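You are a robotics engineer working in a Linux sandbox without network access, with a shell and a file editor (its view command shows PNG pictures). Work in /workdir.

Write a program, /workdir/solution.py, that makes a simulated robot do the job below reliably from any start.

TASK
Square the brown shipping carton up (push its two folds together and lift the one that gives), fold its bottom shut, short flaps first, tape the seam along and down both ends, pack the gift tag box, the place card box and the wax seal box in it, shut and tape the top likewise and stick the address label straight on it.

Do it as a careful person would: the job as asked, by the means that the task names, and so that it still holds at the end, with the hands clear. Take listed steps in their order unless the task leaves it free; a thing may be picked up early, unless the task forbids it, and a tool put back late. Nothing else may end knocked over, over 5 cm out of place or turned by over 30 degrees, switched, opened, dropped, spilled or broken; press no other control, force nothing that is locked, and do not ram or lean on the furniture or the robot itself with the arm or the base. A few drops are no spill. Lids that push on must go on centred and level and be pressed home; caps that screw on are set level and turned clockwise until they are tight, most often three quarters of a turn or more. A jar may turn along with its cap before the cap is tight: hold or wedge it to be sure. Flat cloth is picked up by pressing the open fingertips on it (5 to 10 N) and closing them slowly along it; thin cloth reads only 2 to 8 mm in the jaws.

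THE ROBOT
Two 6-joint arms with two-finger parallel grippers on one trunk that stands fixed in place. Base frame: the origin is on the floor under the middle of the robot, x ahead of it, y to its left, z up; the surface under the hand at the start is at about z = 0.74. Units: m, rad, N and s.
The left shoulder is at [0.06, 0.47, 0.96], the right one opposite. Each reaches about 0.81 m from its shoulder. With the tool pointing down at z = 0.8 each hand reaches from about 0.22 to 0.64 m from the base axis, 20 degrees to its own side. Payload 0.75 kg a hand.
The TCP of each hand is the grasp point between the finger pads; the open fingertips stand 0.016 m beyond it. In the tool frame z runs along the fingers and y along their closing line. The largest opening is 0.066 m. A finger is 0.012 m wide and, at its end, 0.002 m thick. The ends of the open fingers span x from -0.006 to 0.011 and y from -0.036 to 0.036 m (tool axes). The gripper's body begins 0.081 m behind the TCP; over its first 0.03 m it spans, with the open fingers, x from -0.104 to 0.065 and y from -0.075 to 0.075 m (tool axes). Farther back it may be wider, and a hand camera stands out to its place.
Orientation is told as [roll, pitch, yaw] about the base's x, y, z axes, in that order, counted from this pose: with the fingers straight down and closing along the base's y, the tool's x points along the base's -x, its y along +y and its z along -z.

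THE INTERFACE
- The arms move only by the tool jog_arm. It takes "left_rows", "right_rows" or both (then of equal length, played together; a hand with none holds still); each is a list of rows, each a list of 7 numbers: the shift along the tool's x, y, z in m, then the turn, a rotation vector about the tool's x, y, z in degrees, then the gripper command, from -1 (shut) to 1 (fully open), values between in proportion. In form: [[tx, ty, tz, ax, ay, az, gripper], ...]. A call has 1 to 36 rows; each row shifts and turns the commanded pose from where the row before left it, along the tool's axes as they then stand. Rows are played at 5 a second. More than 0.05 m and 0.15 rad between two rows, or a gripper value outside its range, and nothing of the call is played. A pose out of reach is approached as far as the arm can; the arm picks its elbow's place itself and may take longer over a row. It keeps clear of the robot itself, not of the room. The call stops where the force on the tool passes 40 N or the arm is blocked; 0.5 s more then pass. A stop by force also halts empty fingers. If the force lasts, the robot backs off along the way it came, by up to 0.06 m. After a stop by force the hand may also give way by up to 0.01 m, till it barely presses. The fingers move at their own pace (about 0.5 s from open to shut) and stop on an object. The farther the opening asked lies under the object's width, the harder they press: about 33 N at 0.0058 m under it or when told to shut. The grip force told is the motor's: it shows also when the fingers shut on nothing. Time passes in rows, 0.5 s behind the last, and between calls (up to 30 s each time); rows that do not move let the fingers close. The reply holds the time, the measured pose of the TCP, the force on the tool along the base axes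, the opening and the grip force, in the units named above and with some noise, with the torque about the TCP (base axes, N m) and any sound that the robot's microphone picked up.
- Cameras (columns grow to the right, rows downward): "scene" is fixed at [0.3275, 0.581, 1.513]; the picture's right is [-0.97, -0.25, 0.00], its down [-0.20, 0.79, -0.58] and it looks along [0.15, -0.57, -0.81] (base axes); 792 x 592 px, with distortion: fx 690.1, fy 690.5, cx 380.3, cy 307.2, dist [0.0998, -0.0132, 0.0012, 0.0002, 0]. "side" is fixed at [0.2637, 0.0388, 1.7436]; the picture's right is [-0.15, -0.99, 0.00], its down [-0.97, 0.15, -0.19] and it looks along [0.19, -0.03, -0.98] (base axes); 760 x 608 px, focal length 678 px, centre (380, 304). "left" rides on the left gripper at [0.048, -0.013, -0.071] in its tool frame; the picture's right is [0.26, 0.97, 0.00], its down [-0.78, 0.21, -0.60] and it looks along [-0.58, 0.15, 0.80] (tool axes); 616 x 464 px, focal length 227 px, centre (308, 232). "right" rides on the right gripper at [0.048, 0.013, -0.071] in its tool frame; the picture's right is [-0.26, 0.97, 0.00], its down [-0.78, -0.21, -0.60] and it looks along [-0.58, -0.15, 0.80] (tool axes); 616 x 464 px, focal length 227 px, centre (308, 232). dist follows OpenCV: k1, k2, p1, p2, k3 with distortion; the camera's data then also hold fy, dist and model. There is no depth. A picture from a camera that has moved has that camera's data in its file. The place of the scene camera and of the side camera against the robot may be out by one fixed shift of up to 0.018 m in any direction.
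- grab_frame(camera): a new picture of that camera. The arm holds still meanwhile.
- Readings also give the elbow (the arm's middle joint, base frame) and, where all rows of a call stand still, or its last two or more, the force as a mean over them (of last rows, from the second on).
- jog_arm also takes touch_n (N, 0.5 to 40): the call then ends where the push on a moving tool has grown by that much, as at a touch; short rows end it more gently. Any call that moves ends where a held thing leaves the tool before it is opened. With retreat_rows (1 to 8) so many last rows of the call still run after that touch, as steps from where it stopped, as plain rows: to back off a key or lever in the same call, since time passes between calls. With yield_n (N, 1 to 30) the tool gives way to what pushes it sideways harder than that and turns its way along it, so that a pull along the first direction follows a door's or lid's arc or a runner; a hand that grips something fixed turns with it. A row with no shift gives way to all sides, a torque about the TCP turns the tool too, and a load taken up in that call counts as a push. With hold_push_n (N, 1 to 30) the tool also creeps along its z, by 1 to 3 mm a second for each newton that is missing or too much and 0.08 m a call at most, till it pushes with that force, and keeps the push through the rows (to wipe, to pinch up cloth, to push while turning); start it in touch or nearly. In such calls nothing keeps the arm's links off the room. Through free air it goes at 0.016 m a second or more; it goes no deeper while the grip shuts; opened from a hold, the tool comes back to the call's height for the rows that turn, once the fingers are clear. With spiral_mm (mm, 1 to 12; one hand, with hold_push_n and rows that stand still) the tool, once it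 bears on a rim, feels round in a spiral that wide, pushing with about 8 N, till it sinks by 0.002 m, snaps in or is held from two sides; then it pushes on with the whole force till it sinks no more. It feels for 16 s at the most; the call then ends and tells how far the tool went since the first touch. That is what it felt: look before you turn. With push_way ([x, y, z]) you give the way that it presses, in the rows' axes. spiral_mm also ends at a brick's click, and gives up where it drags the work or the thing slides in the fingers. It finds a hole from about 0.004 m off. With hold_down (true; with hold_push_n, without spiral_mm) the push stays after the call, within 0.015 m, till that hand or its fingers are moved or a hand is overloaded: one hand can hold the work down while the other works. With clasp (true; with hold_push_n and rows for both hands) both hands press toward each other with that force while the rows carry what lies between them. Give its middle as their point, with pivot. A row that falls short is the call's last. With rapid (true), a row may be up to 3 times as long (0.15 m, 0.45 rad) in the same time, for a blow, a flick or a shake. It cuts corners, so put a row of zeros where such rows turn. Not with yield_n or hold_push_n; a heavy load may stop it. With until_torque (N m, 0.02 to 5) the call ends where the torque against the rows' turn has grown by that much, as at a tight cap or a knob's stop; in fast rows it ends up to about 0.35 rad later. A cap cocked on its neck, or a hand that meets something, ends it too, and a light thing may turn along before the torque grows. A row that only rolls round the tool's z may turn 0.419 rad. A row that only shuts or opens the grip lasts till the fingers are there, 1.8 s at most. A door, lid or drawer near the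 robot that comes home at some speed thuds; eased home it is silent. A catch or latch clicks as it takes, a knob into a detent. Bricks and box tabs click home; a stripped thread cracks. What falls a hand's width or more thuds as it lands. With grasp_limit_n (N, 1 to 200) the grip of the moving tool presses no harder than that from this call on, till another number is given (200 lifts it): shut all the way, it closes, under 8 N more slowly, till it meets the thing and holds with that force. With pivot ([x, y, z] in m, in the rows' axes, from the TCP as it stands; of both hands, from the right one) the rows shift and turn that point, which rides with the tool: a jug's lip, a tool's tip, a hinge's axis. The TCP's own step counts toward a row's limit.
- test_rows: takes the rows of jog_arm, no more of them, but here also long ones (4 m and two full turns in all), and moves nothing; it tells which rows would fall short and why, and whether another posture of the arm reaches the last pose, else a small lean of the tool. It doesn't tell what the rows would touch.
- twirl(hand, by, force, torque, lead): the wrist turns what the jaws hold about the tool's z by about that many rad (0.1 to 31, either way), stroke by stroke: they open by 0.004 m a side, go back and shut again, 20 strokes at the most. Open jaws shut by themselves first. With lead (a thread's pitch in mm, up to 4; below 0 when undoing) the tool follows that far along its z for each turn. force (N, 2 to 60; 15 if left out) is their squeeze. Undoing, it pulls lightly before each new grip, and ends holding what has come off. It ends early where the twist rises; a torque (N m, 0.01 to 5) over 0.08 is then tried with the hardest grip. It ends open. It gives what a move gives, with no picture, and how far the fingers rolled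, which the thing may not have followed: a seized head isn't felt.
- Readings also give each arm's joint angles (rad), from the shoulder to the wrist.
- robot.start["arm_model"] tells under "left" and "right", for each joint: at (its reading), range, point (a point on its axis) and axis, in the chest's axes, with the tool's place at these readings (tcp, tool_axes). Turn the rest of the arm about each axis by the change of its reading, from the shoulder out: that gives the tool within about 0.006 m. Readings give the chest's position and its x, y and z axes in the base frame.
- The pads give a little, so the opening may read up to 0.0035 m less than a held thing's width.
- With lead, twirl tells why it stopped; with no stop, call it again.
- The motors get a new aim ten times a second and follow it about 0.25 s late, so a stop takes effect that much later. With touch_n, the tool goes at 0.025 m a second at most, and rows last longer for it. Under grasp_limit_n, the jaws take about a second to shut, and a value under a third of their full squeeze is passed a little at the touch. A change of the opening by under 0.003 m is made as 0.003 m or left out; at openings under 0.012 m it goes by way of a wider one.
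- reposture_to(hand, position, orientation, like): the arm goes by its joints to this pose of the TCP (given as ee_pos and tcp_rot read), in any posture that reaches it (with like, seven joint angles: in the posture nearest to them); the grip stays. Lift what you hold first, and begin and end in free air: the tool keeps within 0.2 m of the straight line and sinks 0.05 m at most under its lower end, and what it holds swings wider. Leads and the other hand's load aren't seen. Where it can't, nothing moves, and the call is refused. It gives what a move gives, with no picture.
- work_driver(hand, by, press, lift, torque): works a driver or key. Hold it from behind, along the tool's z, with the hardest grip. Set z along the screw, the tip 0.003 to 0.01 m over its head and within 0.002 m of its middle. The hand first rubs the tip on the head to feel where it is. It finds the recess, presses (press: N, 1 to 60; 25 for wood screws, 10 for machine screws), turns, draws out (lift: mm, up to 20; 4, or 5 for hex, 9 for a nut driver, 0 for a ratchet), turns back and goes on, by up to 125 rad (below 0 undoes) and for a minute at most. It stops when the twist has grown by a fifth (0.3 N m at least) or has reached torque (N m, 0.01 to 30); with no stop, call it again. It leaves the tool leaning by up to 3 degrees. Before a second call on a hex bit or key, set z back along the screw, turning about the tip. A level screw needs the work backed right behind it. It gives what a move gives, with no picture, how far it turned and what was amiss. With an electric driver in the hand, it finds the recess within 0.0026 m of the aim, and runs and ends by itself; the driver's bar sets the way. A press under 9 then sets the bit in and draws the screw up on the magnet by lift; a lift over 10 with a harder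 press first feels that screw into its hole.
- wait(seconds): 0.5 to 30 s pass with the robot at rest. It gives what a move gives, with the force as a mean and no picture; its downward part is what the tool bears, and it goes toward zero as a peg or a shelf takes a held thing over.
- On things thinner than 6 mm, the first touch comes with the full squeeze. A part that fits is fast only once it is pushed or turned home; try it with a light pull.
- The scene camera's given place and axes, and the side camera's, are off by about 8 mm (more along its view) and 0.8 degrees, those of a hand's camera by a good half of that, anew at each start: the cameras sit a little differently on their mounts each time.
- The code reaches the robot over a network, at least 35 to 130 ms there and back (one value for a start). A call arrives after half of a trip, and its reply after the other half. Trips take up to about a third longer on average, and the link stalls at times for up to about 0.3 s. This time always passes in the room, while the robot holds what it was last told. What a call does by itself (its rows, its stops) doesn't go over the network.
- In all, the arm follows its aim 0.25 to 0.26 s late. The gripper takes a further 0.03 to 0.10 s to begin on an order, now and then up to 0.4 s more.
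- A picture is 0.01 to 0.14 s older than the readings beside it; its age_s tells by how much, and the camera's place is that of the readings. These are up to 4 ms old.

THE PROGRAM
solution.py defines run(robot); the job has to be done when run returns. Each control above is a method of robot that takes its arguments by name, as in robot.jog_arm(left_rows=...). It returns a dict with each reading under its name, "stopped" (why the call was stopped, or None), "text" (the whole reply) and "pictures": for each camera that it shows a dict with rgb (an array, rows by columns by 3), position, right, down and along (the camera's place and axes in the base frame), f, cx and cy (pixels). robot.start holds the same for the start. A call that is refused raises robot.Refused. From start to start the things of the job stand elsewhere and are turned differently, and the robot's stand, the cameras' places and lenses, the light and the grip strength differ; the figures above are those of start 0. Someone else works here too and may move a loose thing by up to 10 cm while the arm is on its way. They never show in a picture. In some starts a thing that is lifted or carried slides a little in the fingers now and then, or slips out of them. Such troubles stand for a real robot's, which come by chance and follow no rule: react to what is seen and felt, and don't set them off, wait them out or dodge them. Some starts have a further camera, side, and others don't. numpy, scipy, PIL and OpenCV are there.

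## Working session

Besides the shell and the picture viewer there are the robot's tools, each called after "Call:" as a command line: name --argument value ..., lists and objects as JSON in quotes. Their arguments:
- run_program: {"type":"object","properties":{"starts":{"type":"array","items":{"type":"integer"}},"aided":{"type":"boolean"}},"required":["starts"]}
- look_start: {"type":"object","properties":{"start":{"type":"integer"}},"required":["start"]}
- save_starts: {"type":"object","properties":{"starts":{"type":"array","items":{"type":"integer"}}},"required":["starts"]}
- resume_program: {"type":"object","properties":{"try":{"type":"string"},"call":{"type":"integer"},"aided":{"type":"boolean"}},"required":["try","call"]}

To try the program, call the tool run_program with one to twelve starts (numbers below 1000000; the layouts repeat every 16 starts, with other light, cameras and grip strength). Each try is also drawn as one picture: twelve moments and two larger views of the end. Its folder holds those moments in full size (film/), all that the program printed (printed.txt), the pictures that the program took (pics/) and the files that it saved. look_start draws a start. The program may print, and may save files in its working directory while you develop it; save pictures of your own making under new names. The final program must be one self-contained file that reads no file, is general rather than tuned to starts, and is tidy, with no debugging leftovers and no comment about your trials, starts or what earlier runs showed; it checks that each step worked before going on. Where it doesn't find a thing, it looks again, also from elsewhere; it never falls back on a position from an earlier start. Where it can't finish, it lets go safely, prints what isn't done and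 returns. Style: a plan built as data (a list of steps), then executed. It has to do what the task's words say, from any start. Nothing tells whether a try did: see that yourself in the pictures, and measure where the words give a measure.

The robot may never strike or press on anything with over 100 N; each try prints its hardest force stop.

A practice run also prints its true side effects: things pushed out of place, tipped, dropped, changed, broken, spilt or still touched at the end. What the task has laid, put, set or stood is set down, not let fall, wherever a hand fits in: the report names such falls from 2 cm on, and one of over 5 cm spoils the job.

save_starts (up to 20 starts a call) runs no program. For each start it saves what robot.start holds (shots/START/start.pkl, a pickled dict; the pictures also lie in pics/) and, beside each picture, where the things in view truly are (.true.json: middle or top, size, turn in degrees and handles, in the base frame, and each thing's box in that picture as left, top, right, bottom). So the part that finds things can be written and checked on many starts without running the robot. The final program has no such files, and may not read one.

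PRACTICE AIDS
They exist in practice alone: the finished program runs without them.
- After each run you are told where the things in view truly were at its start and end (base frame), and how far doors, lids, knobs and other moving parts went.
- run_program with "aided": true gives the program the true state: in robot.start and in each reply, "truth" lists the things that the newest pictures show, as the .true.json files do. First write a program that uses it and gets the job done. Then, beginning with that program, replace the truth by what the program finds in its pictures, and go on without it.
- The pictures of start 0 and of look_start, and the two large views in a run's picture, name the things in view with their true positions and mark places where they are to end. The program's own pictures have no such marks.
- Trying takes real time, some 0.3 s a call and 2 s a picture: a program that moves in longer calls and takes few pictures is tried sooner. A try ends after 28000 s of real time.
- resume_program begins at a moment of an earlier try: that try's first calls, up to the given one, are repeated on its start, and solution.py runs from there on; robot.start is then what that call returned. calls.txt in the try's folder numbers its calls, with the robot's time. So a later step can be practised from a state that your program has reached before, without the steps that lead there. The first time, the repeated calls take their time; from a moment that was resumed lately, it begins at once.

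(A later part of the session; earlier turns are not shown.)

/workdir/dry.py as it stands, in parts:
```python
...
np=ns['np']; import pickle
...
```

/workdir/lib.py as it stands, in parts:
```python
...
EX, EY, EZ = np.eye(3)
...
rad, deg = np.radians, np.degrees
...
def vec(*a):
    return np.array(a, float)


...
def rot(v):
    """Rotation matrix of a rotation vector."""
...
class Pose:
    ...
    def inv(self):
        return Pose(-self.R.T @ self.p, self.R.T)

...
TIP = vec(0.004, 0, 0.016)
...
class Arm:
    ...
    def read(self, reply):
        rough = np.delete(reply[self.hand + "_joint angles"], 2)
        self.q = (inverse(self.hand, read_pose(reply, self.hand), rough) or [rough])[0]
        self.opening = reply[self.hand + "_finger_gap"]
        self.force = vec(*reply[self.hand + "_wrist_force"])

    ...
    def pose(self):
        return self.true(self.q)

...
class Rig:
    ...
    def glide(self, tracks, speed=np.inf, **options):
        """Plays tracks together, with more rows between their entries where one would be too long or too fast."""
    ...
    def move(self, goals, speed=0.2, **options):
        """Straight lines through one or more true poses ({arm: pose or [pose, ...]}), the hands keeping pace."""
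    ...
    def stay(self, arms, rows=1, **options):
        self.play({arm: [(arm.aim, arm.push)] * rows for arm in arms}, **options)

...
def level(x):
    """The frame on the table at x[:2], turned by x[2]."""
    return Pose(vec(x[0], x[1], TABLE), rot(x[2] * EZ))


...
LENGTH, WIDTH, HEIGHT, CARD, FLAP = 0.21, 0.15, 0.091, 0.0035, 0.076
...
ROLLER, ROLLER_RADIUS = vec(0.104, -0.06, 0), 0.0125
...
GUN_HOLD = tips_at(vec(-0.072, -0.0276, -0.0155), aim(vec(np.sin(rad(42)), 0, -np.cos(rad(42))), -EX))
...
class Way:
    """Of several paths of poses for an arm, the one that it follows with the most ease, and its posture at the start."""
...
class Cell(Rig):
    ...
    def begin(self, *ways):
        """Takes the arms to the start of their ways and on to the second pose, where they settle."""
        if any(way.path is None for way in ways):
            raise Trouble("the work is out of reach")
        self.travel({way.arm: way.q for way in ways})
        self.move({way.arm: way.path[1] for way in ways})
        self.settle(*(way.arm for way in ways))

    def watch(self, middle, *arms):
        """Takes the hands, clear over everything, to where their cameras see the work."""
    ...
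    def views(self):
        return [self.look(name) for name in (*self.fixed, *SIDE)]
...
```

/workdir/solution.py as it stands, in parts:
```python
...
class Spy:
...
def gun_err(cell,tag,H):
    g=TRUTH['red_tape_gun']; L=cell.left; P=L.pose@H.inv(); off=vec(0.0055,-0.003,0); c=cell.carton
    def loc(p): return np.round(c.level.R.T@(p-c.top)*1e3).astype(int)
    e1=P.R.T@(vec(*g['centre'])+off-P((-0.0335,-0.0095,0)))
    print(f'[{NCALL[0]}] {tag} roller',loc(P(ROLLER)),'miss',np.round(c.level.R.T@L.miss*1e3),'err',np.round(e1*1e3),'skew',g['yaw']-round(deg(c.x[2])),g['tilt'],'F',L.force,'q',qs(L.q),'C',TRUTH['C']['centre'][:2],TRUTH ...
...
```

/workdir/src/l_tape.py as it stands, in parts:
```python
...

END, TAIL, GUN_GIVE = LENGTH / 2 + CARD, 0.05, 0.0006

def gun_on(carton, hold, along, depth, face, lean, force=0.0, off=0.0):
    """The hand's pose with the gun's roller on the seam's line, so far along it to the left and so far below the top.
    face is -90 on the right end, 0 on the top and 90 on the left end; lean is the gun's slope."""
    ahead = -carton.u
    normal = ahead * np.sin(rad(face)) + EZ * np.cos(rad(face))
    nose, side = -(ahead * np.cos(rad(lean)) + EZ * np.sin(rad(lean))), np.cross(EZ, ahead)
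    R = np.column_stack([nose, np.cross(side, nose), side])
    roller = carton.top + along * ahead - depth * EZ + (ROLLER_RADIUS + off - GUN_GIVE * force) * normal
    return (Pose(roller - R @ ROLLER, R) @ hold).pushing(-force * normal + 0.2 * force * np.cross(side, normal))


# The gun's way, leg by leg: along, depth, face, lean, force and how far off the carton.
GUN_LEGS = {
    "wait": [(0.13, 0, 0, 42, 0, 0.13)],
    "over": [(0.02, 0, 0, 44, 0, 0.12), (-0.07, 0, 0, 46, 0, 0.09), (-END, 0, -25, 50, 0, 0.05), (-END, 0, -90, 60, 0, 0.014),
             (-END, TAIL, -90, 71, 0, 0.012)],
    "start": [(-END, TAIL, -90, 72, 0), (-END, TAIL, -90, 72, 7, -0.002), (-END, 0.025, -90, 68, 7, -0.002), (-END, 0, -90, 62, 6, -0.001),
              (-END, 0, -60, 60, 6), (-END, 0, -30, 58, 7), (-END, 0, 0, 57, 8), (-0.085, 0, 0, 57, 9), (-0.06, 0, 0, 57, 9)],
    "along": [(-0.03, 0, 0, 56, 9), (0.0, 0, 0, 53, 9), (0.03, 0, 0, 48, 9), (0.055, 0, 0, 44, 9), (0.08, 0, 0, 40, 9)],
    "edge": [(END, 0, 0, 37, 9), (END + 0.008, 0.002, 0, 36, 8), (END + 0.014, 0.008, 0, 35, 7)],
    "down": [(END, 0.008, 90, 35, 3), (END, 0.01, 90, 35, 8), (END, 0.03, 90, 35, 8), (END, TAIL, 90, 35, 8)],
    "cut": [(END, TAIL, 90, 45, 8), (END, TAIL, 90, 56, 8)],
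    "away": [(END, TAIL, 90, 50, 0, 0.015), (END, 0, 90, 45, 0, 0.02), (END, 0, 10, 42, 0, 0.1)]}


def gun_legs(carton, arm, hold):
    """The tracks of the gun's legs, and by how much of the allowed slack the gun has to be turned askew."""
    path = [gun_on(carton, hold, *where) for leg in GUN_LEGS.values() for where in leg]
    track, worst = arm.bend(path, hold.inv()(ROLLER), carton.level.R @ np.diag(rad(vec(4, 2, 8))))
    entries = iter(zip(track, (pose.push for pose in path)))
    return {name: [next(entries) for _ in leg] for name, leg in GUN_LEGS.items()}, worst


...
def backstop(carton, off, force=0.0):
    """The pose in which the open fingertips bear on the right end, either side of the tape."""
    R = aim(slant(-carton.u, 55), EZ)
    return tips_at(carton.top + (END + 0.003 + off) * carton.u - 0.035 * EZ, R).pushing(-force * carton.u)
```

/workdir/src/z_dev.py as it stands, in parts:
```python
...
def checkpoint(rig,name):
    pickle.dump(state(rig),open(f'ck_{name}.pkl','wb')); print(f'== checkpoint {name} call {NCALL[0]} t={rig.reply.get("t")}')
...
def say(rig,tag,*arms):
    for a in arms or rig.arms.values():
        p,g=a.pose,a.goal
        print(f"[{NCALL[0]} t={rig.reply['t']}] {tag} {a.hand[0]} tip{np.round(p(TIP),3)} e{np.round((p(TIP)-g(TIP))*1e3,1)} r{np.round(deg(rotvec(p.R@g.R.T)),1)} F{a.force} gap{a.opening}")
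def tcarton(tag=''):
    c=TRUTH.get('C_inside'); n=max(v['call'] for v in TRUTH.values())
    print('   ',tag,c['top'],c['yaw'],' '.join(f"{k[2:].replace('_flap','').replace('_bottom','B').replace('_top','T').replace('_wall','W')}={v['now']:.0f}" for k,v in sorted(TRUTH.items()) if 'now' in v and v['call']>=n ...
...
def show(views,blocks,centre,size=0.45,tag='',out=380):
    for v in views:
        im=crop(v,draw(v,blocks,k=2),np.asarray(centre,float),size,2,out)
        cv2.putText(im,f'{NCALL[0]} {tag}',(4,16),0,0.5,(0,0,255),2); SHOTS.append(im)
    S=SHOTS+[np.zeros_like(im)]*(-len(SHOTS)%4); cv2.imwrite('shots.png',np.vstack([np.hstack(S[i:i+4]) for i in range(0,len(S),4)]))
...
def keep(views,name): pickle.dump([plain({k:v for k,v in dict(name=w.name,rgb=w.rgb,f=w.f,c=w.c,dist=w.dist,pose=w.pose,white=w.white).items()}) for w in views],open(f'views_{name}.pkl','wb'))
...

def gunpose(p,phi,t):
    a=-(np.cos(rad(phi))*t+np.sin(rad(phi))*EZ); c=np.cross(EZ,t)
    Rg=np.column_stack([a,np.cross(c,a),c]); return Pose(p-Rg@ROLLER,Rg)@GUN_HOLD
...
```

View /workdir/v/a.png

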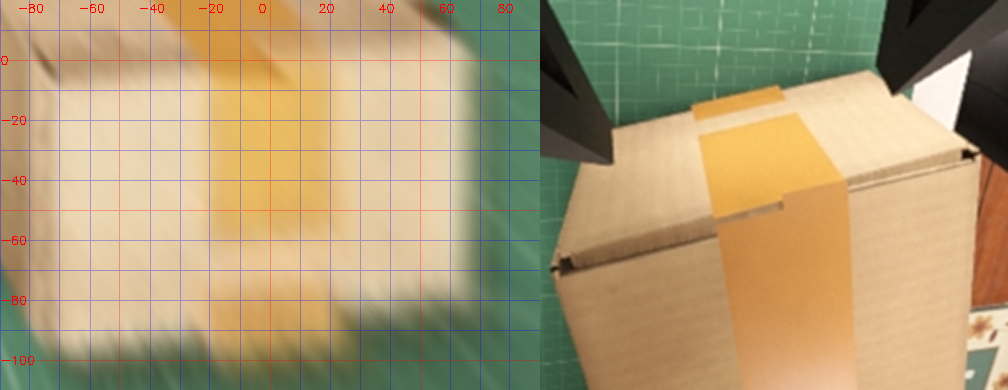

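```bash
cd /workdir
python3 - <<'E'
s=open('src/l_tape.py').read()
a=s.index('GUN_LEGS = {'); b=s.index('def gun_legs')
s=s[:a]+'''GUN_LEGS = {
    "wait": [(0.13, 0, 0, 42, 0, 0.13)],
    "over": [(0.02, 0, 0, 44, 0, 0.12), (-0.07, 0, 0, 46, 0, 0.09), (-END, 0, -25, 50, 0, 0.05), (-END, 0, -90, 60, 0, 0.014),
             (-END, TAIL, -90, 69, 0, 0.012)],
    "start": [(-END, TAIL, -90, 70, 0), (-END, TAIL, -90, 70, 7, -0.006), (-END, 0.022, -90, 67, 7, -0.006), (-END, 0, -90, 62, 6, -0.005),
              (-END, 0, -60, 60, 6, -0.003), (-END, 0, -30, 58, 7, -0.001), (-END, 0, 0, 57, 8), (-0.08, 0, 0, 57, 9), (-0.05, 0, 0, 57, 9)],
    "along": [(-0.025, 0, 0, 56, 9), (0.0, 0, 0, 53, 9), (0.03, 0, 0, 48, 9), (0.055, 0, 0, 44, 9), (0.08, 0, 0, 40, 9)],
    "edge": [(END, 0, 0, 36, 8), (END + 0.014, 0, 0, 34, 7), (END + 0.024, 0.003, 0, 33, 5), (END, 0.004, 90, 33, 0, 0.006)],
    "down": [(END, 0.005, 90, 33, 3), (END, 0.007, 90, 33, 6, -0.003), (END, 0.022, 90, 33, 6, -0.003), (END, TAIL - 0.005, 90, 33, 6, -0.003)],
    "cut": [(END, TAIL - 0.005, 90, 44, 6, -0.003), (END, TAIL - 0.005, 90, 55, 6, -0.003)],
    "away": [(END, TAIL, 90, 50, 0, 0.02), (END, 0, 90, 45, 0, 0.025), (END, 0, 10, 42, 0, 0.1)]}


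'''+s[b:]
s=s.replace('(ROLLER_RADIUS + off - GUN_GIVE * force) * normal','(ROLLER_RADIUS + off) * normal').replace('END, TAIL, GUN_GIVE = LENGTH / 2 + CARD, 0.05, 0.0006','END, TAIL = LENGTH / 2 + CARD, 0.045')
open('src/l_tape.py','w').write(s)
s=open('src/z_dev.py').read()
s=s[:s.index('def gunpose')]+'''def gun_err(cell,tag,c=None,off=vec(0.0055,-0.003,0)):
    g=TRUTH['red_tape_gun']; L=cell.left; P=L.pose@GUN_HOLD.inv(); c=c or cell.carton
    h=vec(*g['handles'][0])-g['centre']; a=lambda v: deg(np.arctan2(v[2],-v@c.u)); d=a(h)-a(P.R@vec(-0.0934,-0.0173,0))
    roller=vec(*g['centre'])+off+P.R@rot(-rad(d)*EZ)@vec(0.1375,-0.0505,0); loc=lambda p: np.round(c.level.R.T@(p-c.top)*1e3).astype(int)
    print(f'[{NCALL[0]}] {tag} lean',round(a(-P.R[:,0])),'+',round(d,1),'roller',loc(P(ROLLER)),loc(roller),'skew',round(g['yaw']-deg(c.x[2])),'F',np.round(c.level.R.T@L.force),'gap',L.opening,'C',TRUTH['C']['centre'][:2],TRUTH['C']['yaw'])
def qs(q): return np.round(deg(q)).astype(int)
'''
open('src/z_dev.py','w').write(s)
E
cat > e.py <<'E'
RESUME=(62,403)
def main(cell):
    L,R=cell.left,cell.right; c=cell.carton; H=GUN_HOLD; G=level((0.5938,0.2934,rad(-92)))+0.029*EZ
    legs,worst=gun_legs(c,L,H); print('worst',worst)
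    q=R.aim; back=[(q,-f*c.u) for f in (2,5)]
    cell.glide({L:legs['edge']},0.03); gun_err(cell,'edge')
    cell.glide({L:legs['down'][:2],R:back},0.03); gun_err(cell,'corner')
    cell.glide({L:legs['down'][2:]},0.03); gun_err(cell,'down'); say(cell,'stop',R)
    cell.glide({L:legs['cut'][:1]},0.06); gun_err(cell,'cut')
    cell.glide({L:legs['cut'][1:]},0.06); gun_err(cell,'cut')
    cell.glide({L:legs['away'][:1],R:[(q,0*EZ)]},0.06); cell.glide({L:legs['away'][1:]},0.12); cell.move({R:[backstop(c,0.015),backstop(c,0.04)+0.07*EZ]})
    back=Way(L,[[G@H+0.2*EZ,G@H+0.03*EZ,G@H]]); cell.begin(back); L.load=(0,np.zeros(3)); cell.move({L:G@H},0.05)
    L.grip=0.4; cell.stay([L],4); L.held=[]; L.point=TIP; cell.move({L:G@H+0.12*EZ}); L.grip=1
    cell.watch(c.top); V=cell.views(); keep(V,'taped'); show(V,[],c.top,0.35,'end'); print(TRUTH['red_tape_gun']); tcarton(); checkpoint(cell,'taped')
E
./mk e.py && python3 dry.py -v 2>&1 | cut -c1-150 | grep -v "^    \|^\["
```

```text
worst 0.8372884794852744
{'name': 'red tape gun', 'centre': [0.373, 0.159, 0.968], 'size': [0.307, 0.125, 0.058], 'yaw': -75.0, 'tilt': 90, 'foot_top_z': [0.83, 1.107], 'handl
== checkpoint taped call 403 t=31.6
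dry ok, t= 31.6
```

```bash
cd /workdir && cat e.py && cat src/l_tape.py
```

```text
RESUME=(62,403)
def main(cell):
    L,R=cell.left,cell.right; c=cell.carton; H=GUN_HOLD; G=level((0.5938,0.2934,rad(-92)))+0.029*EZ
    legs,worst=gun_legs(c,L,H); print('worst',worst)
    q=R.aim; back=[(q,-f*c.u) for f in (2,5)]
    cell.glide({L:legs['edge']},0.03); gun_err(cell,'edge')
    cell.glide({L:legs['down'][:2],R:back},0.03); gun_err(cell,'corner')
    cell.glide({L:legs['down'][2:]},0.03); gun_err(cell,'down'); say(cell,'stop',R)
    cell.glide({L:legs['cut'][:1]},0.06); gun_err(cell,'cut')
    cell.glide({L:legs['cut'][1:]},0.06); gun_err(cell,'cut')
    cell.glide({L:legs['away'][:1],R:[(q,0*EZ)]},0.06); cell.glide({L:legs['away'][1:]},0.12); cell.move({R:[backstop(c,0.015),backstop(c,0.04)+0.07*EZ]})
    back=Way(L,[[G@H+0.2*EZ,G@H+0.03*EZ,G@H]]); cell.begin(back); L.load=(0,np.zeros(3)); cell.move({L:G@H},0.05)
    L.grip=0.4; cell.stay([L],4); L.held=[]; L.point=TIP; cell.move({L:G@H+0.12*EZ}); L.grip=1
    cell.watch(c.top); V=cell.views(); keep(V,'taped'); show(V,[],c.top,0.35,'end'); print(TRUTH['red_tape_gun']); tcarton(); checkpoint(cell,'taped')
# ---------------------------------------------------------------- taping a seam

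END, TAIL = LENGTH / 2 + CARD, 0.045


def gun_on(carton, hold, along, depth, face, lean, force=0.0, off=0.0):
    """The hand's pose with the gun's roller on the seam's line, so far along it to the left and so far below the top.
    face is -90 on the right end, 0 on the top and 90 on the left end; lean is the gun's slope."""
    ahead = -carton.u
    normal = ahead * np.sin(rad(face)) + EZ * np.cos(rad(face))
    nose, side = -(ahead * np.cos(rad(lean)) + EZ * np.sin(rad(lean))), np.cross(EZ, ahead)
    R = np.column_stack([nose, np.cross(side, nose), side])
    roller = carton.top + along * ahead - depth * EZ + (ROLLER_RADIUS + off) * normal
    return (Pose(roller - R @ ROLLER, R) @ hold).pushing(-force * normal + 0.2 * force * np.cross(side, normal))


# The gun's way, leg by leg: along, depth, face, lean, force and how far off the carton.
GUN_LEGS = {
    "wait": [(0.13, 0, 0, 42, 0, 0.13)],
    "over": [(0.02, 0, 0, 44, 0, 0.12), (-0.07, 0, 0, 46, 0, 0.09), (-END, 0, -25, 50, 0, 0.05), (-END, 0, -90, 60, 0, 0.014),
             (-END, TAIL, -90, 69, 0, 0.012)],
    "start": [(-END, TAIL, -90, 70, 0), (-END, TAIL, -90, 70, 7, -0.006), (-END, 0.022, -90, 67, 7, -0.006), (-END, 0, -90, 62, 6, -0.005),
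              (-END, 0, -60, 60, 6, -0.003), (-END, 0, -30, 58, 7, -0.001), (-END, 0, 0, 57, 8), (-0.08, 0, 0, 57, 9), (-0.05, 0, 0, 57, 9)],
    "along": [(-0.025, 0, 0, 56, 9), (0.0, 0, 0, 53, 9), (0.03, 0, 0, 48, 9), (0.055, 0, 0, 44, 9), (0.08, 0, 0, 40, 9)],
    "edge": [(END, 0, 0, 36, 8), (END + 0.014, 0, 0, 34, 7), (END + 0.024, 0.003, 0, 33, 5), (END, 0.004, 90, 33, 0, 0.006)],
    "down": [(END, 0.005, 90, 33, 3), (END, 0.007, 90, 33, 6, -0.003), (END, 0.022, 90, 33, 6, -0.003), (END, TAIL - 0.005, 90, 33, 6, -0.003)],
    "cut": [(END, TAIL - 0.005, 90, 44, 6, -0.003), (END, TAIL - 0.005, 90, 55, 6, -0.003)],
    "away": [(END, TAIL, 90, 50, 0, 0.02), (END, 0, 90, 45, 0, 0.025), (END, 0, 10, 42, 0, 0.1)]}


def gun_legs(carton, arm, hold):
    """The tracks of the gun's legs, and by how much of the allowed slack the gun has to be turned askew."""
    path = [gun_on(carton, hold, *where) for leg in GUN_LEGS.values() for where in leg]
    track, worst = arm.bend(path, hold.inv()(ROLLER), carton.level.R @ np.diag(rad(vec(4, 2, 8))))
    entries = iter(zip(track, (pose.push for pose in path)))
    return {name: [next(entries) for _ in leg] for name, leg in GUN_LEGS.items()}, worst


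def flat_on(carton, along, turn, across, height, force=0.0):
    """The pose in which the back of the shut fingers lies flat across the seam."""
    way = rot(rad(turn) * EZ) @ carton.w
    R = aim(slant(way, 70), EZ)
    return Pose(carton.top - along * carton.u + across * carton.w + height * EZ - R @ vec(-0.001, 0, 0.016), R).pushing(-force * EZ)


def shutting_path(carton, along, turn):
    """The fingers come down flat on both long flaps, and go with the far one's edge till both are shut."""
    first = min(carton.flaps[2], rad(70))
    path = [flat_on(carton, along, turn, 0.014 + FLAP * (1 - np.sin(a)), FLAP * np.cos(a), 14 * (a - first) / (np.pi / 2 - first))
            for a in np.linspace(first, np.pi / 2, 5)]
    return [path[0] + (0.04 * EZ - 0.06 * carton.w), path[0] + 0.018 * EZ] + path


def backstop(carton, off, force=0.0):
    """The pose in which the open fingertips bear on the right end, either side of the tape."""
    R = aim(slant(-carton.u, 55), EZ)
    return tips_at(carton.top + (END + 0.003 + off) * carton.u - 0.035 * EZ, R).pushing(-force * carton.u)
```

Call:
resume_program --try "062_start15" --call 403 --aided true

```text
start 15: the program ran to its end; ended at 636 s after 19 calls; force stops 0; side effects: none; picture: runs/063_start15/film.png
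truly, at the start (base frame, m): brown shipping carton middle [0.482, 0.034, 0.742], turned -87.0 degrees; gift tag box middle [0.605, -0.354, 0.764], turned -165.0 degrees; brown shipping carton inside top [0.443, 0.032, 0.818], turned -87.0 degrees; place card box middle [0.462, -0.381, 0.763], turned -165.0 degrees; wax seal box middle [0.513, -0.29, 0.766], turned -165.0 degrees; address label middle [0.383, 0.266, 0.815], turned -103.0 degrees; brown shipping carton left bottom flap middle [0.401, 0.06, 0.748], turned to 0.0 degrees (shut 90.0, open 0.0); brown shipping carton front bottom flap middle [0.399, 0.029, 0.742], turned to 0.0 degrees (shut 90.0, open 0.0); brown shipping carton left wall middle [0.481, 0.064, 0.748], turned to 2.0 degrees (shut 90.0, open 0.0); label feeder middle [0.427, 0.256, 0.777], turned -103.0 degrees; brown shipping carton back bottom flap middle [0.406, -0.12, 0.751], turned to 0.0 degrees (shut 90.0, open 0.0); brown shipping carton left top flap middle [0.561, 0.068, 0.748], turned to 0.0 degrees (shut 90.0, open 0.0); brown shipping carton front top flap middle [0.566, 0.038, 0.742], turned to 0.0 degrees (shut 90.0, open 0.0); brown shipping carton back wall middle [0.49, -0.116, 0.751], turned to 178.0 degrees (shut 90.0, open 0.0); brown shipping carton back top flap middle [0.574, -0.112, 0.751], turned to 0.0 degrees (shut 90.0, open 0.0); red tape gun middle [0.58, 0.33, 0.769], turned -90.0 degrees
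truly, at the end (base frame, m): brown shipping carton middle [0.479, 0.029, 0.787], turned -78.0 degrees; address label middle [0.383, 0.266, 0.815], turned -103.0 degrees; brown shipping carton left top flap middle [0.392, 0.078, 0.829], turned to 90.0 degrees (shut 90.0, open 0.0); brown shipping carton right top flap middle [0.416, -0.058, 0.829], turned to 90.0 degrees (shut 90.0, open 0.0); brown shipping carton left wall middle [0.382, 0.115, 0.787], turned to 87.5 degrees (shut 90.0, open 0.0); brown shipping carton back top flap middle [0.367, -0.001, 0.833], turned to 90.3 degrees (shut 90.0, open 0.0); brown shipping carton right wall middle [0.425, -0.095, 0.787], turned to 87.5 degrees (shut 90.0, open 0.0); label feeder middle [0.427, 0.256, 0.777], turned -103.0 degrees; brown shipping carton back wall middle [0.329, -0.008, 0.787], turned to 92.5 degrees (shut 90.0, open 0.0); brown shipping carton front top flap middle [0.441, 0.021, 0.833], turned to 90.3 degrees (shut 90.0, open 0.0); order board middle [0.525, -0.344, 0.744], turned -165.0 degrees
truly, parts that move: brown shipping carton left bottom flap turns from 90 (shut) to 0 (open) degrees: 0 at the start, 0 to 0 on the way, 0 at the end; brown shipping carton front bottom flap turns from 90 (shut) to 0 (open) degrees: 0 at the start, 0 to 0 on the way, 0 at the end; brown shipping carton left wall turns from 90 (shut) to 0 (open) degrees: 2 at the start, 2 to 87.5 on the way, 87.5 at the end; brown shipping carton back bottom flap turns from 90 (shut) to 0 (open) degrees: 0 at the start, 0 to 0 on the way, 0 at the end; brown shipping carton left top flap turns from 90 (shut) to 0 (open) degrees: 0 at the start, 0 to 90 on the way, 90 at the end; brown shipping carton front top flap turns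 from 90 (shut) to 0 (open) degrees: 0 at the start, 0 to 90.3 on the way, 90.3 at the end; brown shipping carton back wall turns from 90 (shut) to 0 (open) degrees: 178 at the start, 92.5 to 178 on the way, 92.5 at the end; brown shipping carton back top flap turns from 90 (shut) to 0 (open) degrees: 0 at the start, 0 to 90.3 on the way, 90.3 at the end
```

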